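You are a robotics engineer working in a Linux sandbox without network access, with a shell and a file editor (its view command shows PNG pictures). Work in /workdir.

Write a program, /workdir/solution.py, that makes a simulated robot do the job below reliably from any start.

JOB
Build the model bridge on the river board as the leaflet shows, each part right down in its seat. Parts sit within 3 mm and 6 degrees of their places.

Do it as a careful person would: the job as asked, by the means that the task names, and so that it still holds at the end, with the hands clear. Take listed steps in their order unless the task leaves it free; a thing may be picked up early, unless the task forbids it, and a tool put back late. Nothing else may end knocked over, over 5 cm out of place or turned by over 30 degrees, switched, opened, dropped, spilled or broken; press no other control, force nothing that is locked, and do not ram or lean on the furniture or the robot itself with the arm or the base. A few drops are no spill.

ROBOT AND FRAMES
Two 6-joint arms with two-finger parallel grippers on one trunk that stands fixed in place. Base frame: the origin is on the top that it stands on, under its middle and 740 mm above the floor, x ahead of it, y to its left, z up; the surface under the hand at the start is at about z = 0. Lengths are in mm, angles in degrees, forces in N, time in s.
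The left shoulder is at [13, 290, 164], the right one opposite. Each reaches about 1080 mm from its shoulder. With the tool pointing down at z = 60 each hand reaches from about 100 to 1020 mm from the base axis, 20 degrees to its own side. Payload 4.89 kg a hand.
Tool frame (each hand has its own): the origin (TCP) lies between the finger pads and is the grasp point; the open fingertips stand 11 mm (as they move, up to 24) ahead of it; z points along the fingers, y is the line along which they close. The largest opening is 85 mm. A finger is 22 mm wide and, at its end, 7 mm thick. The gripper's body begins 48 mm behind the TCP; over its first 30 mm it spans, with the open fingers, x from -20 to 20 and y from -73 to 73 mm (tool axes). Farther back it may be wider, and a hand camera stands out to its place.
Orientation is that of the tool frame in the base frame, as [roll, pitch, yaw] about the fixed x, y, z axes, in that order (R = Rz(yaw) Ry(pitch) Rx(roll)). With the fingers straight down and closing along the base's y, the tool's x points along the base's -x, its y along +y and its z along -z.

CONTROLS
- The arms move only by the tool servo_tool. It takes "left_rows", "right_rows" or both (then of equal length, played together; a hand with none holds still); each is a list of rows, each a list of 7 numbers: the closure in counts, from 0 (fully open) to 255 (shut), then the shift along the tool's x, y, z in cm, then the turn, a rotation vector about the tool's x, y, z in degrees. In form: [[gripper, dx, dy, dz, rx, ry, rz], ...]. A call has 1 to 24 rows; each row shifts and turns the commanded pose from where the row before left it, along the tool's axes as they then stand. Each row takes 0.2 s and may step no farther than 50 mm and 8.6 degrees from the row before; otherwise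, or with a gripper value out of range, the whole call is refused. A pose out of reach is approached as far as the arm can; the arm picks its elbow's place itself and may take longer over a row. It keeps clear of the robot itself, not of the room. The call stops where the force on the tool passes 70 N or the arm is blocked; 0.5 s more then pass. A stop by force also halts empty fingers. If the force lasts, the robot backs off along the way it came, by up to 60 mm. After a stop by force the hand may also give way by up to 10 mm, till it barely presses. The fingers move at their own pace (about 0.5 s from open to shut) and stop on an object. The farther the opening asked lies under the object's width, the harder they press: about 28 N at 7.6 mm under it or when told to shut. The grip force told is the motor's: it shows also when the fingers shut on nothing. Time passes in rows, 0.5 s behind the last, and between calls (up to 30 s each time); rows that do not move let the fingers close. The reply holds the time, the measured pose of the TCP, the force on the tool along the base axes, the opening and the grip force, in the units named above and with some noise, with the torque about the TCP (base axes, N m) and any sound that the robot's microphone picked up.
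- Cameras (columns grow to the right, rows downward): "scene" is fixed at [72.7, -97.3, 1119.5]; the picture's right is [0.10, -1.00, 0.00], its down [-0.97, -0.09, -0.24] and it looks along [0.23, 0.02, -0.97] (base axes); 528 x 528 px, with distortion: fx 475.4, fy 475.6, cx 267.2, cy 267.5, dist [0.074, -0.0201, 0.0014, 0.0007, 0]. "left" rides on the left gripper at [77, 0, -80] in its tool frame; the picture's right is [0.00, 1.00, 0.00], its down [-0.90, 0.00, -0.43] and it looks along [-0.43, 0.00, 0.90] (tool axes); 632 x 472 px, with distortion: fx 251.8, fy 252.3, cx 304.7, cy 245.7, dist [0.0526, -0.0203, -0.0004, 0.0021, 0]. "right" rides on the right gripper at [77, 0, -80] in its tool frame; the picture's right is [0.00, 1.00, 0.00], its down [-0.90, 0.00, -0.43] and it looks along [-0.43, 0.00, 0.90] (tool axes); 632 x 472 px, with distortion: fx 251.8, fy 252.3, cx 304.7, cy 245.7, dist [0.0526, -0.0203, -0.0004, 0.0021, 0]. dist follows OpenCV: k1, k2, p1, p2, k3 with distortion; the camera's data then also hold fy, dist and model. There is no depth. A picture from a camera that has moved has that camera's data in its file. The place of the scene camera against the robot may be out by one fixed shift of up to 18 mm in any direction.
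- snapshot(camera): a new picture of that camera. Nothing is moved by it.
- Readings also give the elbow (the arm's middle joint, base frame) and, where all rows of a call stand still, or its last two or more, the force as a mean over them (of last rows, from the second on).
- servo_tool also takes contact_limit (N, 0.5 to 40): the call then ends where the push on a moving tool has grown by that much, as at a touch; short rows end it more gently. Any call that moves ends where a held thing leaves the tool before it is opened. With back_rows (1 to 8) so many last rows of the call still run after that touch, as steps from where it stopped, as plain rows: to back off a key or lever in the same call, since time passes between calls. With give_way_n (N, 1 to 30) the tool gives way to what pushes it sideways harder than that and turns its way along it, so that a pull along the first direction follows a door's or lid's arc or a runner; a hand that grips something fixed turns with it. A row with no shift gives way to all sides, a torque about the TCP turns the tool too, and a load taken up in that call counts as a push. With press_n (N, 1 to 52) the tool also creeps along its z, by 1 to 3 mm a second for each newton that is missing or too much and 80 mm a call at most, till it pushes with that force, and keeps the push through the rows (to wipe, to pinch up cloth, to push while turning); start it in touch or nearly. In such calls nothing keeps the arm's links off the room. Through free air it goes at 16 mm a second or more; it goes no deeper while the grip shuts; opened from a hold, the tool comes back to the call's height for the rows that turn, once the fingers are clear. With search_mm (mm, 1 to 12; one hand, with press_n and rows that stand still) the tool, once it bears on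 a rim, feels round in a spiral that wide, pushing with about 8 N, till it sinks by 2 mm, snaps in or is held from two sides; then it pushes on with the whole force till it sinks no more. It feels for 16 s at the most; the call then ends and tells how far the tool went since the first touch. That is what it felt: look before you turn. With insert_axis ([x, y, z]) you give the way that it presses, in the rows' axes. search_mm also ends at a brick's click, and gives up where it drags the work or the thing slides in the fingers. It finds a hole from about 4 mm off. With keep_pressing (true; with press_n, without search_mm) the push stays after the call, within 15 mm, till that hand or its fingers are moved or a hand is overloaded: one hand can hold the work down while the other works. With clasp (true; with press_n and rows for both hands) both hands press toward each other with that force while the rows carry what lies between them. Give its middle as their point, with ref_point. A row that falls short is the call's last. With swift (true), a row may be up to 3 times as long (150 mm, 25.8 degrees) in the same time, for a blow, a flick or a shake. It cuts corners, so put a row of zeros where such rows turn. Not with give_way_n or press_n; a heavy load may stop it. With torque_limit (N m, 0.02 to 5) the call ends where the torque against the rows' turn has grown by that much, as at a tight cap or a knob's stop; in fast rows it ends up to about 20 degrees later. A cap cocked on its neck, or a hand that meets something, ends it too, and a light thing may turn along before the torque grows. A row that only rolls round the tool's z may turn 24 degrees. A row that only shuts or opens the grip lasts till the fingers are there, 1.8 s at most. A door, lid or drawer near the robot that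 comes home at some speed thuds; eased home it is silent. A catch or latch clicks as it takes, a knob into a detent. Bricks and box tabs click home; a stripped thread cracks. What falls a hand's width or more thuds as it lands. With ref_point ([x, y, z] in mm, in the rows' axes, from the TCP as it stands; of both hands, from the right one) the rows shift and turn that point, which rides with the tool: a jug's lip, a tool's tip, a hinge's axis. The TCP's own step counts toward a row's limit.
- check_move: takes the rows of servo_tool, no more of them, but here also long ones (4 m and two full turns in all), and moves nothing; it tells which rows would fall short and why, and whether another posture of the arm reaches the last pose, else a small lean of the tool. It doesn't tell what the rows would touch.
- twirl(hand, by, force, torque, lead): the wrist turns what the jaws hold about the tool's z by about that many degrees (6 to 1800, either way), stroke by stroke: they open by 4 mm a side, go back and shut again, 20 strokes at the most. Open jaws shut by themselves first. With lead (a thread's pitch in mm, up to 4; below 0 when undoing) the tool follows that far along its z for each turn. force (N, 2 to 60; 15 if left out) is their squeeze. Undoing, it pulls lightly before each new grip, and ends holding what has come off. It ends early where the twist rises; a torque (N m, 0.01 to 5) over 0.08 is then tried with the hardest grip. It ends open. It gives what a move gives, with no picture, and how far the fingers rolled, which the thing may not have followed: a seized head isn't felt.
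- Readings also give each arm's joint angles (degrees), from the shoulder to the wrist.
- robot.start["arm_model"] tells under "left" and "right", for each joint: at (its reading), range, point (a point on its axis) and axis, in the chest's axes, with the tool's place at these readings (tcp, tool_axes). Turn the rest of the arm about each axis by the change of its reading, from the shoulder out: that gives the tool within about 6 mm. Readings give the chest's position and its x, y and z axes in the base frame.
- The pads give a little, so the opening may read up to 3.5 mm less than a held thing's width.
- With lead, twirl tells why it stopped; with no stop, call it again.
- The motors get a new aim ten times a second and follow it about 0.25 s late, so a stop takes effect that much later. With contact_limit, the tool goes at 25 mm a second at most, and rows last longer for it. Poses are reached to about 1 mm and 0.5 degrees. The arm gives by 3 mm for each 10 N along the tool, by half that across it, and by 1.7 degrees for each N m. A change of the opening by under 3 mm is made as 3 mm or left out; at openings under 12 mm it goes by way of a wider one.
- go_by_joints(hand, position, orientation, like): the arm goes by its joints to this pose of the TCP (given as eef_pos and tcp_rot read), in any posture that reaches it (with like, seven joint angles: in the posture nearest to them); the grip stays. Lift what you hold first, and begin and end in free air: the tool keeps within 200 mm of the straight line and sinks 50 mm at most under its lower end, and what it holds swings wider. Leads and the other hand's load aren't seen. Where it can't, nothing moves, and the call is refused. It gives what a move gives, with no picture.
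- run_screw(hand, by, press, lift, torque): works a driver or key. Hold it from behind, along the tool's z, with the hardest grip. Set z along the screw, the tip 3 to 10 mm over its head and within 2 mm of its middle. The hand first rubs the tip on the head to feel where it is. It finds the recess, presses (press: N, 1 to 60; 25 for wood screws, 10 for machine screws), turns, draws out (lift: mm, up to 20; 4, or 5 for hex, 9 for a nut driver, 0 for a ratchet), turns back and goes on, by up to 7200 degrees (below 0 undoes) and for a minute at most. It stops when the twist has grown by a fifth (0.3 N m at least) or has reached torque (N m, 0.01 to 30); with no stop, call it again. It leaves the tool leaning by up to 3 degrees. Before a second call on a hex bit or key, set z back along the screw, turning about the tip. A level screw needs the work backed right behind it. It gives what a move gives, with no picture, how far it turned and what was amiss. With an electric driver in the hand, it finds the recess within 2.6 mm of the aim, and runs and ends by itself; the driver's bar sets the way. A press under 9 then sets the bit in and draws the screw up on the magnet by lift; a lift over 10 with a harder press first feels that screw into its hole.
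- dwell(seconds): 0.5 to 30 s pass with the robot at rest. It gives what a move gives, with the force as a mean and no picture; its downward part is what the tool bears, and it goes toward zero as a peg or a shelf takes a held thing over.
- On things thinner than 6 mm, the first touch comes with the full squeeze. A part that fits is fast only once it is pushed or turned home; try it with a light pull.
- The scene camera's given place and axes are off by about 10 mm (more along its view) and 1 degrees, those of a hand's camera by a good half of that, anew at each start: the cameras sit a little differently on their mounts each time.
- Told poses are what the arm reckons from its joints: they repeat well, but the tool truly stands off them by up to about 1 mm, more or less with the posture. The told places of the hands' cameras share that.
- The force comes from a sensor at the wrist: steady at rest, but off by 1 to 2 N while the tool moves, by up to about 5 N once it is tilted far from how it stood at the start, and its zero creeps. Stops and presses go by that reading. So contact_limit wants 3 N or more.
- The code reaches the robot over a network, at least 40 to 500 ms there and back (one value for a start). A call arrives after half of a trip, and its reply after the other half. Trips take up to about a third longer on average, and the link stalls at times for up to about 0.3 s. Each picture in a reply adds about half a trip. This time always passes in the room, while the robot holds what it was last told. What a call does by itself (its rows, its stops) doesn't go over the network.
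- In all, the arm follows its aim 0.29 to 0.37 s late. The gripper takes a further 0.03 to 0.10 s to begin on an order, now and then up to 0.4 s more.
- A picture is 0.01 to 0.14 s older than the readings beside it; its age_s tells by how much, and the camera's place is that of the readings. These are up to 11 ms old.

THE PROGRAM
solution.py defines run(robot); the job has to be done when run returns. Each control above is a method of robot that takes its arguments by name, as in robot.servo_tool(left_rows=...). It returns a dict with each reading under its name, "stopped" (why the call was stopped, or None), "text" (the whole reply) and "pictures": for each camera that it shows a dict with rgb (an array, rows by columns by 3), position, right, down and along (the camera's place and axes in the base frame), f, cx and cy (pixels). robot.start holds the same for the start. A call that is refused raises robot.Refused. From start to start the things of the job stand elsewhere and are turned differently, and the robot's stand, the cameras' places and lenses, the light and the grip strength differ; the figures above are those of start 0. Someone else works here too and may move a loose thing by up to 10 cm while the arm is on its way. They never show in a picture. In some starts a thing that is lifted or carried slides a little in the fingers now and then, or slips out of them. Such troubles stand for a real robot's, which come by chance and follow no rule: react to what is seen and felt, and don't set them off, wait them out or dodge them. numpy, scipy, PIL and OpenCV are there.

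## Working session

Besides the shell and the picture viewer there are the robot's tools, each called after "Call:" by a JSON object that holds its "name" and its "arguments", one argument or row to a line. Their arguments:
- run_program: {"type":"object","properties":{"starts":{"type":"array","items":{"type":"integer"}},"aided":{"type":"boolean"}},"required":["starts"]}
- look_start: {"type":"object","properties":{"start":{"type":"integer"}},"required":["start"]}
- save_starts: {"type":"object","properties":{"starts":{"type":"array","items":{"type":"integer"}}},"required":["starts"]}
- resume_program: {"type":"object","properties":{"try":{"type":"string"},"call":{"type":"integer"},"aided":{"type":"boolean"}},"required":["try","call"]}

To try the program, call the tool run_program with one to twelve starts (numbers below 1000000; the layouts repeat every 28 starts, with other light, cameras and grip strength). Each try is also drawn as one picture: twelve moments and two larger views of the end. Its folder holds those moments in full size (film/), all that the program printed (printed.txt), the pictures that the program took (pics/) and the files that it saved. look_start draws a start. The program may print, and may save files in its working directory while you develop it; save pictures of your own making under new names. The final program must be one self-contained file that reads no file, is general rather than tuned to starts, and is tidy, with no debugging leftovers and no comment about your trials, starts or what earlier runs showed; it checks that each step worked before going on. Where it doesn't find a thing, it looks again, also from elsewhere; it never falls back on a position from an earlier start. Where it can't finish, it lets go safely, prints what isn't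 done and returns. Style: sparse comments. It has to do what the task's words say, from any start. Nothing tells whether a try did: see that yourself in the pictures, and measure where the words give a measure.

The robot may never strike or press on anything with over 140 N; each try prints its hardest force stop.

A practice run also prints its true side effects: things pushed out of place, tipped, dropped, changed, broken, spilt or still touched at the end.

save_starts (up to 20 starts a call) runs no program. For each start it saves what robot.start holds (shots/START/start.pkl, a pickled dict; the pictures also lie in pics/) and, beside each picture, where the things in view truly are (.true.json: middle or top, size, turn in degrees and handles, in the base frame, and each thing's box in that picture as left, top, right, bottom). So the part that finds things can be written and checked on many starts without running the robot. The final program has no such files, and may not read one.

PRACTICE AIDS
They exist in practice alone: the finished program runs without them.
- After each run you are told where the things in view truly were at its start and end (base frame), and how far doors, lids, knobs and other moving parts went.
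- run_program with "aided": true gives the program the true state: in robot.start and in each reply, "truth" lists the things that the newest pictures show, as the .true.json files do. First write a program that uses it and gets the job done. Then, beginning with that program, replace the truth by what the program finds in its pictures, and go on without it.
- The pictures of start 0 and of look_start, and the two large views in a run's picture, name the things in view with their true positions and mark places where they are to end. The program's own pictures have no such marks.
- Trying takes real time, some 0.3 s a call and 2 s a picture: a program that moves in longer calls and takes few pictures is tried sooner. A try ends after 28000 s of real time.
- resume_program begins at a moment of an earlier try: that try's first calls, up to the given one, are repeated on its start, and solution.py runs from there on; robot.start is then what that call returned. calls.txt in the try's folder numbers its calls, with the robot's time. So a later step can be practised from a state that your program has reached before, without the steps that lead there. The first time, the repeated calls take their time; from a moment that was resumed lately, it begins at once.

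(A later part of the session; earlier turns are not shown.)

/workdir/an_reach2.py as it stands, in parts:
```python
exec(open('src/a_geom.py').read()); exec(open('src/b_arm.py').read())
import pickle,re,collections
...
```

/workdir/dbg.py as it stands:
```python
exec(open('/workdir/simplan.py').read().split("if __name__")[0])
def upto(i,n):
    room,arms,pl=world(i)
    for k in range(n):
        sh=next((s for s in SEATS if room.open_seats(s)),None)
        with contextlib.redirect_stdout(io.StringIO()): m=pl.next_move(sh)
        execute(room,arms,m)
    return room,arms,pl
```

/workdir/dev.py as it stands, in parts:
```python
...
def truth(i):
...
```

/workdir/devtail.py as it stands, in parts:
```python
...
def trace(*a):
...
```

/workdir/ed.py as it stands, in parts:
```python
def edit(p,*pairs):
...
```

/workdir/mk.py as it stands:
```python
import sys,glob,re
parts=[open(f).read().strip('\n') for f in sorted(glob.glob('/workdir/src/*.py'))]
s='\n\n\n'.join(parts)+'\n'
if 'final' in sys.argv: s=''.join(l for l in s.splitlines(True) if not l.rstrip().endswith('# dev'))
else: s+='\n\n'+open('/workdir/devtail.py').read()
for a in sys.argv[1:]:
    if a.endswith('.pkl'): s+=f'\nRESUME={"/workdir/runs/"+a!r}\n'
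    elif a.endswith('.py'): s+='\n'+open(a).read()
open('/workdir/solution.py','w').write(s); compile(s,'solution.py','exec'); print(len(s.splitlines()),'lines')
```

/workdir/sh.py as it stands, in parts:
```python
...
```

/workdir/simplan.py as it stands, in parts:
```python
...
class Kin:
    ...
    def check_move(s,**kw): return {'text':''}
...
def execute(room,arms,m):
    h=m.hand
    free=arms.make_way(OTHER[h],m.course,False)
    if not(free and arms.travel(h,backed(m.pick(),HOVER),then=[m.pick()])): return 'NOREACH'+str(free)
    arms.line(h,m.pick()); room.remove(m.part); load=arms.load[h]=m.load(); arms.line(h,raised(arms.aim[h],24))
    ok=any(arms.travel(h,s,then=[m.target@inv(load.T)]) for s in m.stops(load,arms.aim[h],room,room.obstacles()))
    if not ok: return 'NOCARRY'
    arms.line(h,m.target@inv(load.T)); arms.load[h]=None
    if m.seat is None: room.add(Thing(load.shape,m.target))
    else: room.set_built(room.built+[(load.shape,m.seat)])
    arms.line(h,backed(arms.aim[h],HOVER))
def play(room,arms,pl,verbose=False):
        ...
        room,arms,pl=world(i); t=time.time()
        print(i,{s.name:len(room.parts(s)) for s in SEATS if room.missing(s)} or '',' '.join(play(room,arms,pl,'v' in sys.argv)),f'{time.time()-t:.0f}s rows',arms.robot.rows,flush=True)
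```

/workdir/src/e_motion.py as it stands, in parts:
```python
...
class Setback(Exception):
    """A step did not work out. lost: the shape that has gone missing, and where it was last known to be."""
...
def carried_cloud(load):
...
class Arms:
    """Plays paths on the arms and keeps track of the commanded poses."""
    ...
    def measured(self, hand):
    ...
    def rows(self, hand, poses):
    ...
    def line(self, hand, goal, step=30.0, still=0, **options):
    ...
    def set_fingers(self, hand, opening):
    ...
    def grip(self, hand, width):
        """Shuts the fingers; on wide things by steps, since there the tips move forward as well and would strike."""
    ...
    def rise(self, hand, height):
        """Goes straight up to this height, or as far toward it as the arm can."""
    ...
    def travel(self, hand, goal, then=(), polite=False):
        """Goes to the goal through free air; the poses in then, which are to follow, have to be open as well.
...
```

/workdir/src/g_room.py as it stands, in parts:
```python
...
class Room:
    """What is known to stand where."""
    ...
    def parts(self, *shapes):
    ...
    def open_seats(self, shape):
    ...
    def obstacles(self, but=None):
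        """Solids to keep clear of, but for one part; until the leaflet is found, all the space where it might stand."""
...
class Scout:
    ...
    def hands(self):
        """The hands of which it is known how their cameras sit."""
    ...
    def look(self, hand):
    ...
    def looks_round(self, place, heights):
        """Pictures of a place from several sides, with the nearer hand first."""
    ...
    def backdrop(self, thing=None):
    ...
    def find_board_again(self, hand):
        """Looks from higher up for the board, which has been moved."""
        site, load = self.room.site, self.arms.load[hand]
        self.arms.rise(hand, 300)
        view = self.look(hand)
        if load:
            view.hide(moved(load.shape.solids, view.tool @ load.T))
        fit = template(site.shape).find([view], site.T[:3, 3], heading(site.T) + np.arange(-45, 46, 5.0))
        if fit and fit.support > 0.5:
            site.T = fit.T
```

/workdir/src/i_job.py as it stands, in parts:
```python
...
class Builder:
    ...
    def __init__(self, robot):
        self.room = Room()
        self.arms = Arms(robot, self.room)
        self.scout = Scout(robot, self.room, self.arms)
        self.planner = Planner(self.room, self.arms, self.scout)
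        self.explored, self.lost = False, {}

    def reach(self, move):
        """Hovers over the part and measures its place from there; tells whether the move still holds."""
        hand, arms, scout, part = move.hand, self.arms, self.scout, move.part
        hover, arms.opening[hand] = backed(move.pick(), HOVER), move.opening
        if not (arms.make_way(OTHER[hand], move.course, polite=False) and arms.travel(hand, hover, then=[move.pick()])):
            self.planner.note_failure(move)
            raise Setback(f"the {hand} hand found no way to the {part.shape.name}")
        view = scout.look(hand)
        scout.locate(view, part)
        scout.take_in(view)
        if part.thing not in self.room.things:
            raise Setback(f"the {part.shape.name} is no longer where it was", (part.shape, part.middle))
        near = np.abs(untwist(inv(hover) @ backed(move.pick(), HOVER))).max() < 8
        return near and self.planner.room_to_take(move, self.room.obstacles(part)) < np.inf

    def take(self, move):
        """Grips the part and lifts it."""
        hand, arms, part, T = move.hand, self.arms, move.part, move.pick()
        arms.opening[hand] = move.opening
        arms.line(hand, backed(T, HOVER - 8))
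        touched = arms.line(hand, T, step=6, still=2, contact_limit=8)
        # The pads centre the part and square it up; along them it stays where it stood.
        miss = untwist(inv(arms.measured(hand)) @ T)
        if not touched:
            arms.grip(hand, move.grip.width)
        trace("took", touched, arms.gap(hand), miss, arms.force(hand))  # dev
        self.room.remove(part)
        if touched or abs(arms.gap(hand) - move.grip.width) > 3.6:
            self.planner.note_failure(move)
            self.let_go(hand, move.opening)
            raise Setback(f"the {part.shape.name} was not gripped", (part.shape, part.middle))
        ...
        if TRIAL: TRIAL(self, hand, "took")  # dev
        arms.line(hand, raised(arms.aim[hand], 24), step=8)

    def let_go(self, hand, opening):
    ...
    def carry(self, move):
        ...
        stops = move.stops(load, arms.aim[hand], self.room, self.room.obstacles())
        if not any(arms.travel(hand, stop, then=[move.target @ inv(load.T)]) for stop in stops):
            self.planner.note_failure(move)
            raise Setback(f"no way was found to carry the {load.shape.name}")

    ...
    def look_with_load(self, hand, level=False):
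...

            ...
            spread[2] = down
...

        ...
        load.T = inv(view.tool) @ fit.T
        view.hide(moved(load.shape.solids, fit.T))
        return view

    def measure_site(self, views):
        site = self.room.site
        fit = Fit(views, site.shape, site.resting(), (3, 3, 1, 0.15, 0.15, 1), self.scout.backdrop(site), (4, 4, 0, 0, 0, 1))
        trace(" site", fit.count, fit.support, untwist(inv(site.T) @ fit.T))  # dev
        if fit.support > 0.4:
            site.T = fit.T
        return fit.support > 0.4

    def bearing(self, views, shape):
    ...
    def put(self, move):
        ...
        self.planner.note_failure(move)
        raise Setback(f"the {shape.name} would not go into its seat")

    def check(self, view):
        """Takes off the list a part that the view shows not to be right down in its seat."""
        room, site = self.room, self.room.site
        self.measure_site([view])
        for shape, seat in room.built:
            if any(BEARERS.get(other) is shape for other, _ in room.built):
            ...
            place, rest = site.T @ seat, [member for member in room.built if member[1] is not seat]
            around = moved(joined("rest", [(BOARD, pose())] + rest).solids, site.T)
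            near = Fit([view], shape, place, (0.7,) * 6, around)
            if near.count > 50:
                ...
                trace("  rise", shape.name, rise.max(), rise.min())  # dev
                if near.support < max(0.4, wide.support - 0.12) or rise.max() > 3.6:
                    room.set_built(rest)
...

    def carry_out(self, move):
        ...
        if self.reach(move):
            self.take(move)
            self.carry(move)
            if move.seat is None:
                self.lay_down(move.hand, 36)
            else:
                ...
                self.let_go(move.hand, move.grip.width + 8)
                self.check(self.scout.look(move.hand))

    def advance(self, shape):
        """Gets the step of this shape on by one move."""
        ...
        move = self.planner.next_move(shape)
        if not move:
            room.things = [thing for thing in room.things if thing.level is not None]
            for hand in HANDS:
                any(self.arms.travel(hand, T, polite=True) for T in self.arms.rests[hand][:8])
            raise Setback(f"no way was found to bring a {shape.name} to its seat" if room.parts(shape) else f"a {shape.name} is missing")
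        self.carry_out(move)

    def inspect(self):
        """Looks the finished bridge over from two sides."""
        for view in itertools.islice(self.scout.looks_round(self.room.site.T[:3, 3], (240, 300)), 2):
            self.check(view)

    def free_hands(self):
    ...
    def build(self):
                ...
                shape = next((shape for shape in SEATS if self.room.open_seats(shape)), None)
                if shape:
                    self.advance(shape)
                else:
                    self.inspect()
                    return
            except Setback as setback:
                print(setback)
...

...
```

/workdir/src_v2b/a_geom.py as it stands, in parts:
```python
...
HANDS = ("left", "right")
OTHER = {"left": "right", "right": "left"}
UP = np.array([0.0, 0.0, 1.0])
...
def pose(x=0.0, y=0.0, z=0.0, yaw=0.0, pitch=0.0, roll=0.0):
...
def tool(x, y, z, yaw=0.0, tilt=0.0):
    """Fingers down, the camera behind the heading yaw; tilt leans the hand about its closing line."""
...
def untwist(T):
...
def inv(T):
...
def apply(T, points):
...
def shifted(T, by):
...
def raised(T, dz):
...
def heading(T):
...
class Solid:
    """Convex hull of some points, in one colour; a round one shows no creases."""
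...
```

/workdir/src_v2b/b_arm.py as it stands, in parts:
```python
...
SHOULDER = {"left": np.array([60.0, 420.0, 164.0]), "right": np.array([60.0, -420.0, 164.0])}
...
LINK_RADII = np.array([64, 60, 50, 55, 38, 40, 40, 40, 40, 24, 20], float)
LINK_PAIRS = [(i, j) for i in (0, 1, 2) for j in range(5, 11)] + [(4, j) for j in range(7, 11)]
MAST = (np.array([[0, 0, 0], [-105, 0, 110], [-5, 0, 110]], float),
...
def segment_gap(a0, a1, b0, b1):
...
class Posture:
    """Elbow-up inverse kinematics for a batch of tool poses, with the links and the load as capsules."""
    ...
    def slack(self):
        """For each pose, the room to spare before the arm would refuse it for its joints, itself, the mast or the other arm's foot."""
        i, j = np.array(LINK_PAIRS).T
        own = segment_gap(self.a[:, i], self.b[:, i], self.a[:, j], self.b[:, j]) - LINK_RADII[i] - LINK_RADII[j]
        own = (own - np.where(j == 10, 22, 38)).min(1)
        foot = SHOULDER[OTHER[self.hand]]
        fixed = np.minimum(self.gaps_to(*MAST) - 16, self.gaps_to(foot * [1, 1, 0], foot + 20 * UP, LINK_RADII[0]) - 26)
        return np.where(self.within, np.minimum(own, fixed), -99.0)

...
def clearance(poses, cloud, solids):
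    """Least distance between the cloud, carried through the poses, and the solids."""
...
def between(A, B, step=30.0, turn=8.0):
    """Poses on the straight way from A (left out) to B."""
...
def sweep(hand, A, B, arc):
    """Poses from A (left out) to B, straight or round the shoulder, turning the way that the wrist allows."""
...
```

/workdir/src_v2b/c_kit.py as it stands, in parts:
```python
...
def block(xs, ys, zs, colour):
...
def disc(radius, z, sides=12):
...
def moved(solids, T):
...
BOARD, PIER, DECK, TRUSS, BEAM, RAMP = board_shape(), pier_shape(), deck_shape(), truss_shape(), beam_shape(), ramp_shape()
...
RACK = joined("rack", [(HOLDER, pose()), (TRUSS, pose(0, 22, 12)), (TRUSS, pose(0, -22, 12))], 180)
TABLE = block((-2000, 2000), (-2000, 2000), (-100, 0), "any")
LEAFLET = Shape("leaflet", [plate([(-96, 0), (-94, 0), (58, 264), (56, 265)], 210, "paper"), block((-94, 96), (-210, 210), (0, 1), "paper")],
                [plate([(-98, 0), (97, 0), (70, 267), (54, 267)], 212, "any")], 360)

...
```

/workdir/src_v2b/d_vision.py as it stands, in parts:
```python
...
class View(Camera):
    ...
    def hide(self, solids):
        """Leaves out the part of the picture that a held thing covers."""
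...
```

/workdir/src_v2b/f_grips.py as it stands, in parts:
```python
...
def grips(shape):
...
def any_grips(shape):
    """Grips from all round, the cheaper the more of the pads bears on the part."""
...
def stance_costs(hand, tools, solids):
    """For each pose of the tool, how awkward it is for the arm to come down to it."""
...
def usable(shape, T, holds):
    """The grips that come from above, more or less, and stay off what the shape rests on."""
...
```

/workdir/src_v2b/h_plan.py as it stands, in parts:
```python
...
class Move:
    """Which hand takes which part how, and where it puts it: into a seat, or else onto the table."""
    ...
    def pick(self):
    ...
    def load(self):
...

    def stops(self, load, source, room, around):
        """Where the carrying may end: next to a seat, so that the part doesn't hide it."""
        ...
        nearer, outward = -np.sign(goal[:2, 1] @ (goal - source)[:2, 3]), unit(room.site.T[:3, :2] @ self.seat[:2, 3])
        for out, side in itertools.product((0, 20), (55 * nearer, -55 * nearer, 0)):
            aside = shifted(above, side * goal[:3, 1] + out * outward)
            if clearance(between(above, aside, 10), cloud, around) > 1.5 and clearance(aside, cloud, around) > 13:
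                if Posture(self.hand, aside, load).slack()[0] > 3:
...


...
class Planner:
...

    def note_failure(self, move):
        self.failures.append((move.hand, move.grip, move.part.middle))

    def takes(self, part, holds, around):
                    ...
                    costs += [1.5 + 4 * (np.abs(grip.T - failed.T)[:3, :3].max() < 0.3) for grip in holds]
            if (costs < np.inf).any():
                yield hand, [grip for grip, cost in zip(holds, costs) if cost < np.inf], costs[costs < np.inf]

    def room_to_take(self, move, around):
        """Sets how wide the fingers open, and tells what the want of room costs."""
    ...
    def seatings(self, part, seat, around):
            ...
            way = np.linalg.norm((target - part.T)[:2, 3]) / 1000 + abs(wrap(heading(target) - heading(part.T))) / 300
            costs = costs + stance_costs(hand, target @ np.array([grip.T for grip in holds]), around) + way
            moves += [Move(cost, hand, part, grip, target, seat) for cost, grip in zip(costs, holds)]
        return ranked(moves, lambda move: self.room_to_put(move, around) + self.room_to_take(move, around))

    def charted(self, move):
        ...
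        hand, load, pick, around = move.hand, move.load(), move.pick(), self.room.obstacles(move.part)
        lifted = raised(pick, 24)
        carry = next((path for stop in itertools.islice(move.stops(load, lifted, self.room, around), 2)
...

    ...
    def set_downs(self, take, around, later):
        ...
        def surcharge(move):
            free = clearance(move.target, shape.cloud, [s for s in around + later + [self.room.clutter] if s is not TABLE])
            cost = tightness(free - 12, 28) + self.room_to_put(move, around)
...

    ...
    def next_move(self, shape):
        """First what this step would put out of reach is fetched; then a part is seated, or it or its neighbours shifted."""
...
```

```bash
cd /workdir && cat > t1.py <<'E'
import glob,re,collections,numpy as np
B=collections.defaultdict(list); S=collections.defaultdict(list); Rr=collections.defaultdict(list)
for d in sorted(glob.glob('runs/01[4-9]*')+glob.glob('runs/020*')):
    sh=None
    try: L=open(d+'/trace.txt').read().splitlines()
    except: continue
    for l in L:
        w=l.split()
        if len(w)<2: continue
        if w[1]=='move': sh=w[2]
        if w[1]=='bearers': B[sh].append((float(w[3]),int(w[2]),d[5:],w[0]))
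        if w[1]=='site': S[sh].append((float(w[3]),int(w[2]),d[5:],w[0]))
        if w[1]=='rise' and len(w)>4: Rr[w[2]].append((float(w[4]),d[5:],w[0]))
for k,v in B.items(): v.sort(); print('bearers',k,len(v),'med',v[len(v)//2][:2],v[:5], 'mincount',sorted(x[1] for x in v)[:5])
for k,v in S.items(): v=[x for x in v if x[2]!='020_start39']; v.sort(); print('site',k,len(v),'med',v[len(v)//2][:2],v[:4],'mincount',sorted(x[1] for x in v)[:6])
for k,v in Rr.items(): v.sort(); print('rise',k,len(v),v[:5])
E
python t1.py; python sh.py 020_start32 84 200 | cut -c1-170 | head -50
```

```text
bearers deck 42 med (0.68, 179) [(0.55, 104, '016_start13', '#97'), (0.56, 88, '016_start14', '#106'), (0.56, 88, '016_start14', '#99'), (0.56, 94, '015_start14', '#100'), (0.56, 107, '016_start18', '#108')] mincount [52, 54, 62, 62, 66]
bearers truss 90 med (0.84, 336) [(0.69, 372, '016_start21', '#116'), (0.71, 265, '015_start15', '#175'), (0.73, 361, '020_start40', '#124'), (0.73, 557, '016_start21', '#119'), (0.74, 116, '016_start26', '#215')] mincount [56, 58, 68, 71, 72]
bearers beam 125 med (0.58, 485) [(0.34, 166, '020_start32', '#290'), (0.42, 161, '020_start32', '#279'), (0.42, 419, '020_start38', '#250'), (0.43, 437, '020_start32', '#269'), (0.44, 390, '016_start21', '#206')] mincount [149, 153, 161, 166, 183]
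site pier 132 med (0.79, 358) [(0.64, 426, '016_start5', '#62'), (0.65, 567, '016_start18', '#95'), (0.67, 473, '016_start13', '#83'), (0.67, 511, '020_start32', '#72')] mincount [145, 160, 177, 187, 190, 192]
site deck 65 med (0.72, 227) [(0.28, 141, '020_start32', '#137'), (0.34, 213, '020_start32', '#117'), (0.57, 136, '015_start14', '#93'), (0.57, 252, '020_start34', '#98')] mincount [82, 98, 100, 106, 108, 122]
site truss 132 med (0.75, 562) [(0.43, 278, '014_start13', '#236'), (0.43, 556, '014_start13', '#239'), (0.52, 456, '014_start13', '#247'), (0.62, 493, '016_start21', '#116')] mincount [234, 235, 238, 243, 252, 272]
site beam 184 med (0.64, 985) [(0.42, 940, '020_start32', '#279'), (0.43, 914, '020_start32', '#290'), (0.43, 1178, '020_start32', '#307'), (0.43, 1964, '020_start32', '#269')] mincount [735, 767, 777, 789, 790, 791]
site ramp 223 med (0.7, 441) [(0.42, 178, '018_start5', '#614'), (0.44, 128, '018_start5', '#114'), (0.44, 129, '018_start5', '#90'), (0.44, 451, '016_start14', '#282')] mincount [47, 53, 56, 56, 56, 56]
rise pier 30 [(-1.31, '020_start33', '#51'), (-0.88, '020_start28', '#78'), (-0.71, '020_start36', '#79'), (-0.53, '020_start38', '#105'), (-0.4, '020_start38', '#61')]
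rise deck 9 [(-4.28, '020_start32', '#167'), (-0.31, '020_start34', '#104'), (-0.23, '020_start31', '#103'), (-0.23, '020_start35', '#104'), (-0.16, '020_start36', '#104')]
rise truss 27 [(-0.82, '020_start31', '#157'), (-0.73, '020_start31', '#124'), (-0.66, '020_start40', '#156'), (-0.58, '020_start38', '#175'), (-0.51, '020_start28', '#182')]
rise beam 102 [(-2.35, '020_start32', '#307'), (-2.33, '020_start32', '#307'), (-2.27, '020_start32', '#393'), (-1.96, '020_start32', '#393'), (-1.85, '020_start32', '#390')]
rise ramp 47 [(-2.73, '020_start34', '#263'), (-2.37, '020_start36', '#276'), (-1.99, '020_start36', '#276'), (-1.98, '020_start32', '#390'), (-1.7, '020_start31', '#287')]
#86 took False 57.90 [-0.9 -0.1 0.1 0.2 0.1 0] [0 -0.2 0.8]
#89 STOP stopped in row 5 (left hand): the held thing left the tool; the commanded pose is now the measured one
#89 SETBACK the deck slipped out of the left hand 133.50 [232.4 372.2 58.1]
#100 examined deck [201.2 458.2 14.0] 2 0.59 0.64 2.00 [233.3 453.8 0.1 -0.5 0.3 -13.5]
#100 move deck left 10.41 [236.4 453.2 24.1] 346.25 20.29 78 to [198.0 -32.6 48.4] True
#108 confirm deck 0.74 0.32 1.00 326 [0.2 0.1 0.5 0.7 -0.3 0]
#113 took False 57.90 [0 -0.3 0.5 0 0.1 -0.1] [-0.3 -0.4 0.6]
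#117  held 276 0.18 -22.02 [0.5 0.1 -0.1 -0.2 -0.4 -0.1] 0.79 79.14 [4.4 0.4 -2.0 0.7 -29.6 0]
#123 laid deck [321.3 279.9 0.7 0.1 0.2 -0.2] 0.27
#125 move deck left 1.73 [321.3 279.9 21.4] 359.81 0.00 78 to [197.8 -32.5 47.8] True
#128 confirm deck 0.77 0.84 1.00 330 [-0.2 0.2 0.5 0 0 -0.1]
#133 took False 57.90 [1.1 0.1 -0.3 -0.2 0 0.1] [-0.5 0.1 0.7]
#137  held 310 0.77 94.24 [-0.2 0.4 0.1 -0.2 0.2 -0.1] 0.78 95.93 [-0.2 0.3 0.2 -0.3 0.2 -0.1]
#143 laid deck [281.1 240.0 0.4 -0.4 -0.1 179.7] -0.05
#145 move deck left 1.66 [281.0 240.0 21.4] 179.72 0.00 78 to [197.8 -32.5 47.8] True
#148 confirm deck 0.75 0.75 1.00 330 [-0.2 -0.1 0.7 0 0.1 0]
#153 took False 57.90 [-0.8 0.2 0 0 0.1 0.1] [-0.2 -0.2 1.0]
#158  held 312 0.79 98.53 [0.4 0.3 0 0.2 -0.1 -0.1] 0.79 98.81 [0.4 0.3 -0.1 0.2 -0.1 -0.1]
#161  held 311 0.77 92.82 [0 0 0 0 0 0] 0.77 92.78 [0 0 0 -0.1 0 0]
#163  down [-0.3 -0.2 -0.6 0.1 0.2 0.1] [0.5 0.4 2.1] False
#164  press [-0.3 -0.6 -1.9 0 0.1 0.1] [1.4 0.7 6.6] False
#167 SEATED deck 330 0.80 [-0.3 0.1 -1.0 0.2 1.8 0.1] 0.80 [-0.3 0.2 -1.0 0.2 1.8 0.1] 268.10
#167   rise deck 2.33 -4.28
#167 move truss right 1.60 [381.4 16.7 81.0] 110.84 0.42 26 to [219.1 -31.5 52.4] True
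#172 confirm rack 0.67 0.60 0.91 504 [0.2 -0.5 -0.2 -0.5 0.3 -0.1]
#172  slot 0.76 285 [0.3 -0.5 -0.4 -0.4 -0.1 -0.1]
#175 took False 6.10 [1.1 -0.6 1.6 0 0.1 0] [0.2 -2.2 0.2]
#179  held 194 0.67 49.98 [0.7 0.1 0.3 -0.3 -0.7 -0.1] 0.69 61.90 [0.7 -0.1 0.4 -0.5 -0.8 -0.2]
#182  held 212 0.67 59.71 [0 -0.3 0 -0.3 0.2 0] 0.67 57.76 [-0.7 -0.3 2.4 -0.3 5.2 -0.2]
#184  down [0.7 2.1 9.5 10.2 -0.1 0] [-1.3 -0.1 1.8] True
#185  slide [0.5 -1.0 7.3 10.2 -0.2 0] [-1.8 0.6 0.2] False
#186  right [1.4 -0.6 0.4 0.1 -0.2 -0.2] [-1.6 0.8 4.3] False
#187  press [1.4 -0.9 0.3 0.1 -0.2 -0.2] [-1.6 1.1 7.6] False
#190 SEATED truss 118 0.79 [0.6 0.2 0.7 0.1 -0.3 0.1] 0.79 [0.6 0.2 0.8 0.1 -0.4 0.1] 305.50
#190   rise truss 1.13 0.23
#190 move truss right 1.72 [422.1 32.9 81.2] 110.78 0.64 26 to [176.4 -32.5 52.4] True
#193 confirm rack 0.76 0.84 0.96 439 [0.4 -0.2 -0.6 -0.1 -0.2 -0.2]
#193  slot 0.79 283 [0.3 -0.4 -0.2 -0.3 -0.2 0]
#196 took False 6.10 [0.9 -0.6 -0.1 0 0.2 0.3] [-0.4 -1.3 0.2]
#200  held 194 0.71 55.41 [0.1 -0.1 -0.1 -0.3 0.1 -0.2] 0.72 64.82 [0.3 -0.5 -3.3 -0.6 -0.6 -0.3]
```

```bash
cd /workdir && sed -n 95,290p src/d_vision.py
```

```text
        for solid in gripper:
            self.cover(free, solid.points, 0)
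        self.free = cv2.erode(free, np.ones((13, 13)), borderValue=1) * self.room
        self.gripper = gripper

        sharp = cv2.GaussianBlur(self.rgb.astype(np.float32), (0, 0), 0.6)
        self.scale = cv2.GaussianBlur(sharp.mean(2), (0, 0), 3.0) + 25
        self.slopes = [cv2.Sobel(sharp, cv2.CV_32F, i, 1 - i, scale=1 / 8) for i in (1, 0)]
        logs = np.log(cv2.GaussianBlur(sharp, (0, 0), 0.8) + 4)
        chroma = np.dstack([logs[..., 0] - logs[..., 1], logs[..., :2].mean(2) - logs[..., 2]])
        self.light = logs.mean(2)

        # The table's tint is the commonest one in front of the robot; the camera's earlier pictures have a say too.
        u, v = box_points(np.arange(0, self.size[0], 5), np.arange(0, self.size[1], 5), (0,)).astype(int).T[:2]
        x, y, _ = self.on_level(np.c_[u, v], 0).T
        table = (self.free[v, u] > 0) & (x > -60) & (x < 450) & (np.abs(y) < 520)
        bins = np.arange(-0.2, 0.45, 0.01)
        counts = ndimage.gaussian_filter(np.histogram2d(*chroma[v, u][table].T, bins=(bins, bins))[0], 2)
        if table.mean() > 0.2 or not tints:
            tints.append(bins[np.array(np.unravel_index(counts.argmax(), counts.shape))] + 0.005)
        self.grey = np.median(tints, 0).astype(np.float32)
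        alike = (self.free[v, u] > 0) & (np.abs(chroma[v, u] - self.grey).max(1) < 0.04)
        if alike.mean() > 0.05:
            self.grey = np.median(chroma[v, u][alike], 0)
        self.chroma = chroma - self.grey
        self.light -= np.median(self.light[v, u][alike]) if alike.any() else 4.8

    def hide(self, solids):
        """Leaves out the part of the picture that a held thing covers."""
        mask = np.ones(self.free.shape, np.uint8)
        for solid in solids:
            self.cover(mask, solid.points, 0)
        self.free = self.free * cv2.erode(mask, np.ones((9, 9)), borderValue=1)

    def likeness(self):
        """For each colour, how much each pixel looks like it."""
        a, b = cv2.split(cv2.GaussianBlur(self.chroma, (0, 0), 0.7))
        maps = np.zeros((len(COLOURS), *a.shape), np.float16)
        for name, windows in WINDOWS.items():
            shares = [np.interp(v, w, (0, 1, 1, 0)) for v, w in zip((a - 0.65 * b, b, self.light), windows)]
            maps[COLOURS.index(name)] = np.min(shares, 0)
        return maps


class Edges:
    """The bits of a shape's edges that ought to show in a view, and what the picture holds across each."""

    def __init__(self, view, shape, T, others, reach, held=False):
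        points = apply(T, shape.points)
        uv, depth = view.project(points)
        along = view.project(points + shape.tangents @ T[:3, :3].T)[0] - uv
        normal = unit(along)[:, ::-1] * [1, -1]
        keep = (depth > 25) & (np.linalg.norm(along, axis=1) * depth > 0.3 * view.focal[0])
        keep = np.flatnonzero(keep & (sample(view.room if held else view.free, uv) > 0.99))
        uv, depth, normal = uv[keep], depth[keep], normal[keep]
        solids = [s.moved(T) for s in shape.solids] + others + (view.gripper if held else [])
        rays = view.rays(np.vstack([uv - 1.4 * normal, uv, uv + 1.4 * normal]))
        met, colour, face, index = (v.reshape(3, len(uv), *v.shape[1:]) for v in cast(view.T[:3, 3], rays, solids))
        own = (index >= 0) & (index < len(shape.solids))
        shown = (met[1] > depth - 0.8) & (own[0] | own[2]) & ~(~own & (met < depth - 1.5)).any(0)
        shown &= ~(own & (colour == COLOURS.index("any")))[::2].any(0)
        crease = (colour[0] == colour[2]) & own[0] & own[2]
        shown &= ~crease | (dot(face[0], face[2]) < 0.8)
        keep, uv, depth, normal = keep[shown], uv[shown], depth[shown], normal[shown]
        self.uv, self.normal, self.count = uv, normal, len(uv)
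        self.weight = shape.weights[keep] * np.where(crease[shown], 0.6, 1.0) * np.where(points[keep, 2] < 3, 0.4, 1.0)
        self.outward = (own[0] * 1.0 - own[2])[shown]

        pull = np.c_[normal * view.focal, -dot(normal, uv - view.centre)] / depth[:, None] @ view.T[:3, :3].T @ T[:3, :3]
        self.jacobian = np.c_[pull, np.radians(np.cross(shape.points[keep], pull))]
        self.reach = reach
        across = uv[:, None] + np.arange(-reach - 2, reach + 3)[:, None] * normal[:, None]
        (gx, gy), (nx, ny) = (sample(g, across) for g in view.slopes), normal.T[:, :, None, None]
        steep, sideways = gx * nx + gy * ny, gx * ny - gy * nx
        colour, own = colour[::2, shown], own[::2, shown]
        contrast = CHROMAS[colour[1]] - CHROMAS[colour[0]]
        size = np.linalg.norm(contrast, axis=1)[:, None]

        # Next to a strong colour, a mix of the channels that is blind to the other side ignores its shading too.
        a, b = (CHROMAS[colour] + view.grey).transpose(2, 0, 1)
        tints = unit(np.exp(np.stack([a / 2, -a / 2, -b], -1)))
        vivid = (own & np.isin(colour, VIVID)).astype(float)
        sign = (vivid[1] - vivid[0])[:, None] * (size > 0.35)
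        mix = sign * (np.where(sign > 0, tints[1], tints[0]) - dot(*tints)[:, None] * np.where(sign > 0, tints[0], tints[1]))
        slope, sideways = (np.where(sign != 0, dot(g, unit(mix)[:, None]), np.sqrt((g * g).mean(-1))) for g in (steep, sideways))
        rounded = (colour == COLOURS.index("stone")).all(0)
        slope[rounded] = 1.4 * ndimage.gaussian_filter1d(slope[rounded], 1.3)
        faint = np.where(sign != 0, 0.012 + 0.04 * np.linalg.norm(mix, axis=1)[:, None], 0.016)
        strength = (np.maximum(slope - 0.7 * np.abs(sideways), 0) / (sample(view.scale, across) + 1e-3))[:, 2:-2] ** 2
        chroma = sample(view.chroma, across)
        share = dot(chroma[:, 4:] - chroma[:, :-4], contrast[:, None]) / (size ** 2 + 1e-9)
        doubt = np.clip(1 - size / 0.25, 0.05, 1)
        before, middle, after = slope[:, 1:-3], slope[:, 2:-2], slope[:, 3:-1]
        peak = (middle > before) & (middle >= after) & (sample(view.room, across)[:, 2:-2] > 0.99)
        self.response = peak * strength / (strength + faint ** 2) * (doubt + (1 - doubt) * np.clip(share / 0.35, 0, 1))
        offset = 0.5 * (before - after) / np.minimum(before - 2 * middle + after, -1e-6)
        self.place = np.arange(-reach, reach + 1) + np.clip(offset, -0.5, 0.5)

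    def votes(self, changes, blur):
        """How well the picture bears out each of these small changes of the pose."""
        table = cv2.GaussianBlur(self.response * self.weight[:, None], (2 * int(3 * blur) + 1, 1), blur) * blur * 2.5
        table = np.pad(np.minimum(table, 1), ((0, 0), (1, 1))).astype(np.float32)
        at = np.clip((changes @ self.jacobian.T + self.reach + 1.5).astype(int), 0, 2 * self.reach + 2)
        return table[np.arange(self.count), at].sum(1)

    def matches(self, change, width):
        expected = self.jacobian @ change[:6] + self.outward * change[6]
        score = self.response * np.exp(-0.5 * ((self.place - expected[:, None]) / width) ** 2)
        best = np.arange(self.count), score.argmax(1)
        return self.place[best], score[best] * self.weight


class Fit:
    """A shape's pose, drawn onto the edges in some views.

    spread: how far the guess may be off along and about the shape's axes; search: how far to scan for it."""

    def __init__(self, views, shape, guess, spread, others=(), search=(0, 0, 0, 0, 0, 0), held=False):
        self.T, self.shape, others = guess, shape, list(others)
        search = np.array(search, float)
        for span in (search, search / 3) if search.any() else ():
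            edges = [Edges(v, shape, self.T, others, 24, held) for v in views]
            jacobian = np.vstack([e.jacobian for e in edges])
            if len(jacobian) < 12:
                break
            pixels = span * np.sqrt((jacobian ** 2).mean(0))
            blur = max(1.0, pixels.max() / 9)
            steps = [np.linspace(-s, s, 2 * int(np.ceil(p / blur)) + 1) for s, p in zip(span, pixels)]
            changes = np.stack(np.meshgrid(*steps), -1).reshape(-1, 6).astype(np.float32)
            votes = sum(e.votes(changes, blur) for e in edges if e.count)
            self.T = self.T @ twist(changes[(votes * (1 - 0.03 * ((changes / (search + 1e-9)) ** 2).sum(1))).argmax()])
        # A seventh unknown lets the whole outline seem a little fatter or thinner than it is.
        prior = np.diag(1 / np.r_[spread, 0.25] ** 2)
        for widths in ((2.0, 1.5, 1.2, 1.0), (1.2, 0.9, 0.7, 0.7)):
            self.edges = [Edges(v, shape, self.T, others, 5, held) for v in views]
            jacobian, change = np.vstack([np.c_[e.jacobian, e.outward] for e in self.edges]), np.zeros(7)
            for width in widths:
                place, weight = map(np.concatenate, zip(*(e.matches(change, width) for e in self.edges)))
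                trust = weight / (0.3 ** 2 * max(1.0, weight.sum() / 40))
                normal = jacobian.T * trust @ jacobian + prior
                change = np.linalg.solve(normal, jacobian.T * trust @ place - prior @ np.r_[untwist(inv(guess) @ self.T), 0])
            self.T = self.T @ twist(change)
        self.count = len(jacobian)
        total = sum(e.weight.sum() for e in self.edges)
        self.support, self.evidence = weight.sum() / max(total, 8), weight.sum() - 0.3 * total
        self.covariance = np.linalg.inv(normal)[:6, :6]
        self.doubt = np.sqrt(np.diag(self.covariance))


def strongest(fits):
    return max(fits, key=lambda fit: fit.evidence)


class Template:
    """A shape as spots of colour within a ring that is free of its main colour, from any side."""

    def __init__(self, shape):
        self.shape, self.known = shape, np.zeros(18 * 16, bool)
        self.points, self.colours = np.zeros((18 * 16, 120, 3), np.float32), np.zeros((18 * 16, 120), int)
        self.stride = float(np.clip(shape.size[:2].min() / 4, 4, 20))
        spots, colours, area = self.spots(UP)
        shares = np.bincount(colours, minlength=len(COLOURS)) / len(colours)
        self.main = int(np.argmax(shares * np.where(np.array(COLOURS) == "wood", 0.1, 1)))
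        self.level, self.area = spots[colours == self.main, 2].mean(), area * shares[self.main]
        self.painted = np.vstack([s.points for s in shape.solids if s.colour == COLOURS[self.main]])

    def spots(self, toward):
        across = np.linalg.svd(toward[None])[2][1:]
        flat = self.shape.hull.points @ across.T
        lattice = np.arange(300)[:, None] * [0.7549, 0.5698] % 1
        eye = 1e5 * toward
        rays = ((flat.min(0) + lattice * np.ptp(flat, axis=0)) @ across - eye) / 1e5
        depth, colour, _, index = cast(eye, rays, self.shape.solids)
        shown = (index >= 0) & np.isin(colour, [COLOURS.index(c) for c in WINDOWS])
        return eye + rays[shown] * depth[shown, None], colour[shown], shown.mean() * np.ptp(flat, axis=0).prod()

    def aspects(self, towards):
        """Spots and their colours as seen from each of these directions."""
        x, y, z = unit(towards).T
        keys = (np.round(np.degrees(np.arctan2(y, x)) / 20) % 18 * 16 + np.round(np.degrees(np.arccos(z)) / 12)).astype(int)
        for key in np.unique(keys[~self.known[keys]]):
            toward = pose(yaw=20 * (key // 16), pitch=12 * (key % 16))[:3, 2]
            spots, colours, _ = self.spots(toward)
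            ways = disc(1, 0, 24)[:, :2] @ np.linalg.svd(toward[None])[2][1:]
            corners = (self.painted[(ways @ self.painted.T).argmax(1)] + self.stride * ways)[np.r_[:24, 0]]
            run = np.r_[0, np.linalg.norm(np.diff(corners, axis=0), axis=1).cumsum()]
            ring = np.column_stack([np.interp(np.linspace(0, run[-1], 40, endpoint=False), run, c) for c in corners.T])
            self.points[key], self.known[key] = np.r_[np.resize(spots, (80, 3)), ring], True
            self.colours[key] = np.r_[np.resize(colours, 80), np.full(40, self.main)]
        return self.points[keys], self.colours[keys]

    def scores(self, views, poses):
        """For each pose: how well the colours agree, and what share of the spots is in sight."""
        turns, places, agreement, seen = poses[:, :3, :3], poses[:, :3, 3], 0, 0
        for view in views:
```

```bash
cd /workdir && cp -r src src_v2c && cat > e1.py <<'E'
from ed import edit
edit('src/b_arm.py',
 ('''        i, j = np.array(LINK_PAIRS).T
        own = segment_gap(self.a[:, i], self.b[:, i], self.a[:, j], self.b[:, j]) - LINK_RADII[i] - LINK_RADII[j]
        own = (own - np.where(j == 10, 22, 38)).min(1)
''','''        i, j = np.array([pair for pair in LINK_PAIRS if pair[1] < len(self.radii)]).T
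        own = segment_gap(self.a[:, i], self.b[:, i], self.a[:, j], self.b[:, j]) - self.radii[i] - self.radii[j]
        own = (own - np.where(j < 10, 38, 22)).min(1)
'''),
 ('LINK_RADII[0]) - 26)','LINK_RADII[0]) - 34)'),
 ('LINK_PAIRS = [(i, j) for i in (0, 1, 2) for j in range(5, 11)] + [(4, j) for j in range(7, 11)]',
  'LINK_PAIRS = [(i, j) for i in (0, 1, 2) for j in range(5, 13)] + [(4, j) for j in range(7, 13)]'))
edit('src/c_kit.py',
 ('''TABLE = block((-2000, 2000), (-2000, 2000), (-100, 0), "any")
''','''TABLE = block((-2000, 2000), (-2000, 2000), (-100, 0), "any")
FEET = [Solid(np.r_[disc(84, -100, 24), disc(84, 230, 24)] + base * [1, 1, 0]) for base in SHOULDER.values()]
'''))
edit('src/h_plan.py',
 ('''    def stops(self, load, source, room, around):''','''    def lifting(self, T, load, around):
        """Poses that lift the part; one that lies close to an arm's foot is first drawn out from under its bulge."""
        cloud, others = carried_cloud(load), [solid for solid in around if solid is not TABLE]
        if clearance(T, cloud, FEET) < 8:
            outs = (shifted(T, step) for span in range(4, 41, 4) for step in disc(span, 1.5, 18))
            T = next((out for out in outs if clearance(out, cloud, FEET) > 10 and clearance(between(T, out, 6), cloud, others) > 1), T)
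        return [T, raised(T, 24)]

    def stops(self, load, source, room, around):'''),
 ('''        for out, side in itertools.product((0, 20), (55 * nearer, -55 * nearer, 0)):
            aside = shifted(above, side * goal[:3, 1] + out * outward)
''','''        for side, up, out, sign in [*itertools.product((55,), (0, 30, 60), (0, 20), (1, -1)), (0, 0, 0, 1), (0, 0, 20, 1)]:
            aside = shifted(above, sign * nearer * side * goal[:3, 1] + out * outward + up * UP)
'''),
 (('''    def note_failure(self, move):''','''            if (costs < np.inf).any():'''),
  '''    def grudges(self, hand, holds, place):
        """What the earlier failures of a hand at this place add to the cost of each grip; after two it is given up there."""
        failed = [move.grip for move, at in self.failures if move.hand == hand and np.linalg.norm(at - place) < 20]
        each = 1.5 if len(failed) < 2 else np.inf
        return np.array([sum(each + 4 * (np.abs(grip.T - old.T)[:3, :3].max() < 0.3) for old in failed) for grip in holds])

    def takes(self, part, holds, around):
        """For each hand, the grips that it can take a part with, and what each costs."""
        holds = usable(part.shape, part.T, holds)
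        for hand in self.scout.hands() if holds else ():
            costs = stance_costs(hand, part.T @ np.array([grip.T for grip in holds]), around) + [grip.cost for grip in holds]
            costs += self.grudges(hand, holds, part.middle)
            if (costs < np.inf).any():'''),
 ('''np.array([grip.T for grip in holds]), around) + way
''','''np.array([grip.T for grip in holds]), around) + way
            costs += self.grudges(hand, holds, target[:3, 3])
'''),
 ('lifted = raised(pick, 24)','lifted = move.lifting(pick, load, around)[-1]'),
 ('[s for s in around + later + [self.room.clutter] if s is not TABLE]','[s for s in around + later + FEET + [self.room.clutter] if s is not TABLE]'))
edit('src/g_room.py',
 ('''        if fit and fit.support > 0.5:
            site.T = fit.T''','''        if fit and fit.support > 0.5:
            site.T = fit.T
        return view'''))
edit('src/i_job.py',
 ('self.explored, self.lost = False, {}','self.explored, self.shaken, self.lost = False, False, {}'),
 ('''then=[move.pick()])):
            self.planner.note_failure(move)
''','''then=[move.pick()])):
'''),
 ('''> 3.6:
            self.planner.note_failure(move)
''','''> 3.6:
'''),
 ('''        arms.line(hand, raised(arms.aim[hand], 24), step=8)
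''','''        for stop in move.lifting(arms.aim[hand], arms.load[hand], self.room.obstacles()):
            if stop is not arms.aim[hand]:
                arms.line(hand, stop, step=8)
'''),
 ('''for stop in stops):
            self.planner.note_failure(move)
''','''for stop in stops):
'''),
 ('''        self.planner.note_failure(move)
        raise Setback(f"the {shape.name} would not go''','''        raise Setback(f"the {shape.name} would not go'''),
 ('''        view.hide(moved(load.shape.solids, fit.T))
''','''        if slid and max(abs(untwist(inv(guess) @ fit.T)[3:])) > 12:
            raise Setback(f"the {load.shape.name} has swung round between the pads")
        view.hide(moved(load.shape.solids, fit.T))
'''),
 ('''        if fit.support > 0.4:
            site.T = fit.T
        return fit.support > 0.4
''','''        if fit.count > 30 and fit.support > 0.4:
            site.T = fit.T
        return fit.count <= 30 or fit.support > 0.4
'''),
 ('''    def measure_site(self, views):
''','''    def measure_site(self, views):
        """Measures the board's place anew; tells whether it is still about there, as far as it shows."""
'''),
 ('''        self.measure_site([view])
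        for shape''','''        if not self.measure_site([view]):
            view = self.scout.find_board_again(view.hand)
        for shape'''),
 ('''+ rest).solids, site.T)
            near''','''+ rest).solids, site.T) + self.scout.backdrop(site)
            near'''),
 ('rise.max() > 3.6:','np.abs(rise).max() > 3.6:'),
 ('''        if not move:
''','''        if not move:
            self.planner.failures.clear()
'''),
 ('''        self.carry_out(move)

''','''        try:
            self.carry_out(move)
        except Setback:
            self.planner.failures.append((move, move.target[:3, 3] if self.arms.load[move.hand] else move.part.middle))
            raise

'''),
 ('''        """Looks the finished bridge over from two sides."""
        for view in itertools.islice(self.scout.looks_round(self.room.site.T[:3, 3], (240, 300)), 2):
            self.check(view)
''','''        """Looks the bridge over from two sides."""
        for view in itertools.islice(self.scout.looks_round(self.room.site.T[:3, 3], (240, 300)), 2):
            self.check(view)
        self.shaken = False
'''),
 ('''            self.take(move)
            self.carry(move)
''','''            self.take(move)
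            self.shaken = bool(self.room.built)
            self.carry(move)
'''),
 ('''                self.check(self.scout.look(move.hand))
''','''                self.check(self.scout.look(move.hand))
            self.shaken = False
'''),
 ('''                if shape:
                    self.advance(shape)
                else:
                    self.inspect()
                    return
''','''                if self.shaken or not shape:
                    self.inspect()
                if not shape:
                    return
                self.advance(shape)
'''))
E
python e1.py && cat ed.py && sed -i 's/b=U(open(RESUME,.rb.)).load(); b.scout.recent=\[\]; b.arms.link_room=14.0/&; b.__dict__.setdefault("shaken",False); b.planner.failures=[f for f in b.planner.failures if len(f)==2]/' devtail.py && python mk.py && export OMP_NUM_THREADS=1 OPENBLAS_NUM_THREADS=1 && (python simplan.py 0 1 2 3 4 5 6 7 8 9 10 11 12 13 > s1.txt & python simplan.py 14 15 16 17 18 19 20 21 22 23 24 25 26 27 > s2.txt; wait; cat s1.txt s2.txt | cut -c1-200)
```

```text
def edit(p,*pairs):
    p='/workdir/'+p; s=open(p).read()
    for a,b in pairs:
        if isinstance(a,tuple):
            i=s.index(a[0]); j=s.index(a[1],i) if a[1] else len(s); s=s[:i]+b+s[j:]
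        else:
            assert s.count(a)==1,(p,a,s.count(a)); s=s.replace(a,b)
    open(p,'w').write(s)Traceback (most recent call last):
  File "/workdir/mk.py", line 9, in <module>
    open('/workdir/solution.py','w').write(s); compile(s,'solution.py','exec'); print(len(s.splitlines()),'lines')
                                               ~~~~~~~^^^^^^^^^^^^^^^^^^^^^^^^
  File "solution.py", line 1685
    if (costs < np.inf).any():            if (costs < np.inf).any():
                                          ^^
SyntaxError: invalid syntax
```

```bash
cd /workdir && cat > e1.py <<'E'
from ed import edit
edit('src/h_plan.py',
 ('''            if (costs < np.inf).any():            if (costs < np.inf).any():''','''            if (costs < np.inf).any():'''),
 (('''        if clearance(T, cloud, FEET) < 8:''','''
    def stops('''),'''        out = T
        if clearance(T, cloud, FEET) < 8:
            outs = (shifted(T, step) for span in range(4, 41, 4) for step in disc(span, 1.5, 18))
            out = next((B for B in outs if clearance(B, cloud, FEET) > 10 and clearance(between(T, B, 6), cloud, others) > 1), T)
        return between(T, out, 6) * (out is not T) + between(out, raised(out, 24), 8)
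'''))
edit('src/i_job.py',
 ('''        for stop in move.lifting(arms.aim[hand], arms.load[hand], self.room.obstacles()):
            if stop is not arms.aim[hand]:
                arms.line(hand, stop, step=8)
''','''        arms.play(hand, move.lifting(arms.aim[hand], arms.load[hand], self.room.obstacles()))
'''))
edit('simplan.py',('arms.line(h,raised(arms.aim[h],24))','ps=m.lifting(arms.aim[h],load,room.obstacles()); arms.play(h,ps); arms.drawn=getattr(arms,"drawn",0)+(len(ps)>4)'),
 ("rows',arms.robot.rows,","rows',arms.robot.rows,'drawn',arms.drawn,"))
E
python e1.py && python mk.py && export OMP_NUM_THREADS=1 OPENBLAS_NUM_THREADS=1 && (python simplan.py 0 1 2 3 4 5 6 7 8 9 10 11 12 13 > s1.txt & python simplan.py 14 15 16 17 18 19 20 21 22 23 24 25 26 27 > s2.txt; wait; cat s1.txt s2.txt | cut -c1-200)
```

```text
2206 lines
0  pL2 pL2 dL2 tL2 tL2 bL2 bR2 bR3 rL2 rR3 DONE 7s rows 466 drawn 0
1  pL1 pR2 dL2 tL1 tL1 bR2 bR2 bL5 rR2 NOMOVE ramp(0s) 4s rows 542 drawn 0
2  pL1 pL2 dL2 tL1 tL2 bR2 bR2 bR2 rR2 rL9>[ 320. -120.]l0 rL2 DONE 6s rows 523 drawn 0
3  pR2 pR4 dL2 tL1 tL2 bR2 bR2 bR2 rR2 rR3 DONE 5s rows 510 drawn 0
4  pL2 pL2 dR3 tR2 tR2 bR2 bL2 bR2 rR1 rL2 DONE 5s rows 556 drawn 1
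5  pL2 pL9(3s) dR3 tL1 tL2 bR2 bL2 bL3 rR2 rR2 DONE 8s rows 668 drawn 1
6  pL1 pL2 dR2 tR2 tR2 bR2 bR2 bR2 rR2 rR2 DONE 6s rows 568 drawn 1
7  pL1 pR2 dR3 rL13>[ 320. -320.]l0 tL2 tL2 bR2 bR2 bR3 rR1 rR2 DONE 8s rows 543 drawn 1
8  pL2 pR2 dL2 tL1 tL2 bL2 bR2 bR2 rR2 rL2 DONE 5s rows 535 drawn 0
9  pL1 pL2 dL2 tL2 tL2 bR2 bR2 bL2 rR2 rR6(6s) DONE 11s rows 493 drawn 0
10  pL1 pL2 dL2 tR1 tR3 bR2 bR2 bL2 rR1 rR2 DONE 5s rows 529 drawn 0
11  pL2 pR2 dL2 tR1 tR1 bR2 bR2 bR4 rL2 rR2 DONE 6s rows 643 drawn 0
12  pL2 pR2 dL2 tR2 tR2 bL2 bR2 bR2 rR1 rL2 DONE 5s rows 556 drawn 0
13  pL2 pR4 dL3 rR7>[ 320. -120.]l0 rR7>[160. -80.]l0 bR6>[ 440. -200.]l0 bR6>[ 440. -520.]l0 tR2 tL7 bR2 bL3 bR7 rR2 rL7 DONE 13s rows 1006 drawn 0
14  pL2 pR3 dL2 tL2 tL2 bR2 bR2 bL2 rR3 rL7 DONE 8s rows 622 drawn 1
15  pL1 pR4 dL2 tL1 tL2 bR2 bR2 bR2 rR2 rL3 DONE 5s rows 508 drawn 0
16  pL1 pR2 dL2 tL1 tL2 bR2 bR2 bL2 rL2 rL2 DONE 5s rows 521 drawn 0
17  pL1 pL2 dL2 tL1 tL2 bR2 bR2 bR2 rL5 rL9>[ 120. -160.]l0 rR1 DONE 6s rows 536 drawn 0
18  pL2 pL2 dL2 tL2 tL2 bL2 bR2 bL3 rR1 rR20>[160.  80.]l0 rL1 DONE 5s rows 524 drawn 0
19  pL1 pR2 dL5(6s) tL2 tL2 bR2 bR2 bR2 rR2 rL2 DONE 10s rows 534 drawn 1
20  pL1 pR2 dL2 tL1 tL2 bR2 bL2 bL2 rR1 rL2 DONE 5s rows 609 drawn 0
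21  pL1 pR5 dL9 tR4 tR7 bR2 bR2 bR2 rR2 rR2 DONE 5s rows 554 drawn 0
22  pL1 pR4 dL2 tL1 tL2 bR2 bL2 bR2 rR2 rL5 DONE 6s rows 532 drawn 0
23  pL2 pL2 dL2 tL1 tL1 bR2 bL2 bR2 rR2 rL3 DONE 7s rows 711 drawn 0
24  pL1 pL2 dR3 tR2 tR2 bR2 bR2 bL4 rL2 rL3 DONE 6s rows 568 drawn 1
25  pL1 pR2 dL2 tL2 tL2 bL2 bR2 bR2 rR2 rL5>[160.  80.]l0 rL2 DONE 7s rows 702 drawn 1
26  pR2 pR5 dL2 rR6>[240. -80.]l0 rR7>[360. -80.]l0 bR4>[ 360. -320.]l0(3s) bR5>[440. -80.]l0(4s) tR1 tL5 bR2 bR3 bR4 rR1 rL7 DONE 16s rows 948 drawn 0
27  pL1 pL2 dL2 tL2 tL2 bR2 bL2 bR2 rR2 NOMOVE ramp(0s) 5s rows 560 drawn 0
```

```bash
cd /workdir && export OMP_NUM_THREADS=1 OPENBLAS_NUM_THREADS=1 && cat > t1.py <<'E'
exec(open('dbg.py').read())
for i in (1,27):
    room,arms,pl=upto(i,9)
    print(i,[ (t['name'],np.round(t['centre']),round(t['yaw'])) for t in truth(i) if 'ramp' in t['name']], 'site',room.site.T[:2,3],heading(room.site.T))
    for p in room.parts(RAMP):
        print('ramp',p.T[:3,3],heading(p.T),'foot',clearance(p.T,RAMP.cloud,FEET)); around=room.obstacles(p)
        for holds in (grips(RAMP),any_grips(RAMP)):
            for h,hs,cs in pl.takes(p,holds,around):
                print('  ',h,len(hs),cs.min(),sorted(round(c+pl.room_to_take(Move(c,h,p,g,None),around),1) for c,g in sorted(zip(cs,hs),key=lambda x:x[0])[:30])[:4])
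    print(room.open_seats(RAMP)[0][:3,3]); pl.next_move(RAMP)
E
python t1.py
```

```text
1 [('road ramp', array([ 353., -344.,   24.]), 146), ('road ramp', array([ 176., -337.,   24.]), -48)] site [192. 110.] -91.0
ramp [ 176. -337.    0.] -48.00000000000001 foot 35.795276963287606
[-160.    0.   14.]
27 [('road ramp', array([ 186., -326.,   24.]), -58), ('road ramp', array([ 339., -471.,   24.]), -10)] site [295.  31.] -89.99999999999999
ramp [ 186. -326.    0.] -58.00000000000001 foot 40.0
[-160.    0.   14.]
```

```bash
cd /workdir && cat > tr_foot.py <<'E'
import re
def run(robot):
    room=Room(); room.obstacles=lambda but=None:[TABLE]
    arms=Arms(robot,room); rng=np.random.default_rng(1); out=[]
    for h in HANDS: arms.rise(h,380)
    def probe(hand,foot,n,op):
        arms.set_fingers(hand,op); k=0
        while k<n:
            b=rng.uniform(-10,70)*(1 if foot=='right' else -1); z=rng.uniform(20,50); yaw=rng.uniform(-180,180); tilt=rng.choice([0,10,-10,20,-20,30,-30,40,-40])
            d=apply(pose(yaw=b),[1,0,0]); base=SHOULDER[foot]*[1,1,0]
            A=tool(*(base+230*d)[:2],z,yaw,tilt); B=tool(*(base+70*d)[:2],z,yaw,tilt)
            if Posture(hand,[A,raised(A,100)]).slack().min()<15: continue
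            mid=sweep(hand,arms.aim[hand],raised(A,100),False)
            if Posture(hand,mid).slack().min()<10: continue
            path=[mid[i] for i in np.unique(np.linspace(0,len(mid)-1,5).astype(int))]+[A]+between(A,B,10)
            t=robot.check_move(**{hand+'_rows':arms.rows(hand,path)})['text']; k+=1
            out.append((hand,foot,op,path,arms.measured(OTHER[hand]),t))
    print(arms.travel('right',tool(60,-800,400,-90)), arms.travel('left',tool(330,-250,300,-60)))
    probe('left','right',110,64); probe('left','right',50,26)
    print(arms.travel('left',tool(400,420,400,0)), arms.travel('right',tool(380,-330,300,20)))
    probe('right','right',110,64); probe('right','right',50,26)
    pickle.dump(out,open('foot.pkl','wb'))
    for o in out[:3]: print(o[-1])
E
python mk.py tr_foot.py
```

```text
2230 lines
```

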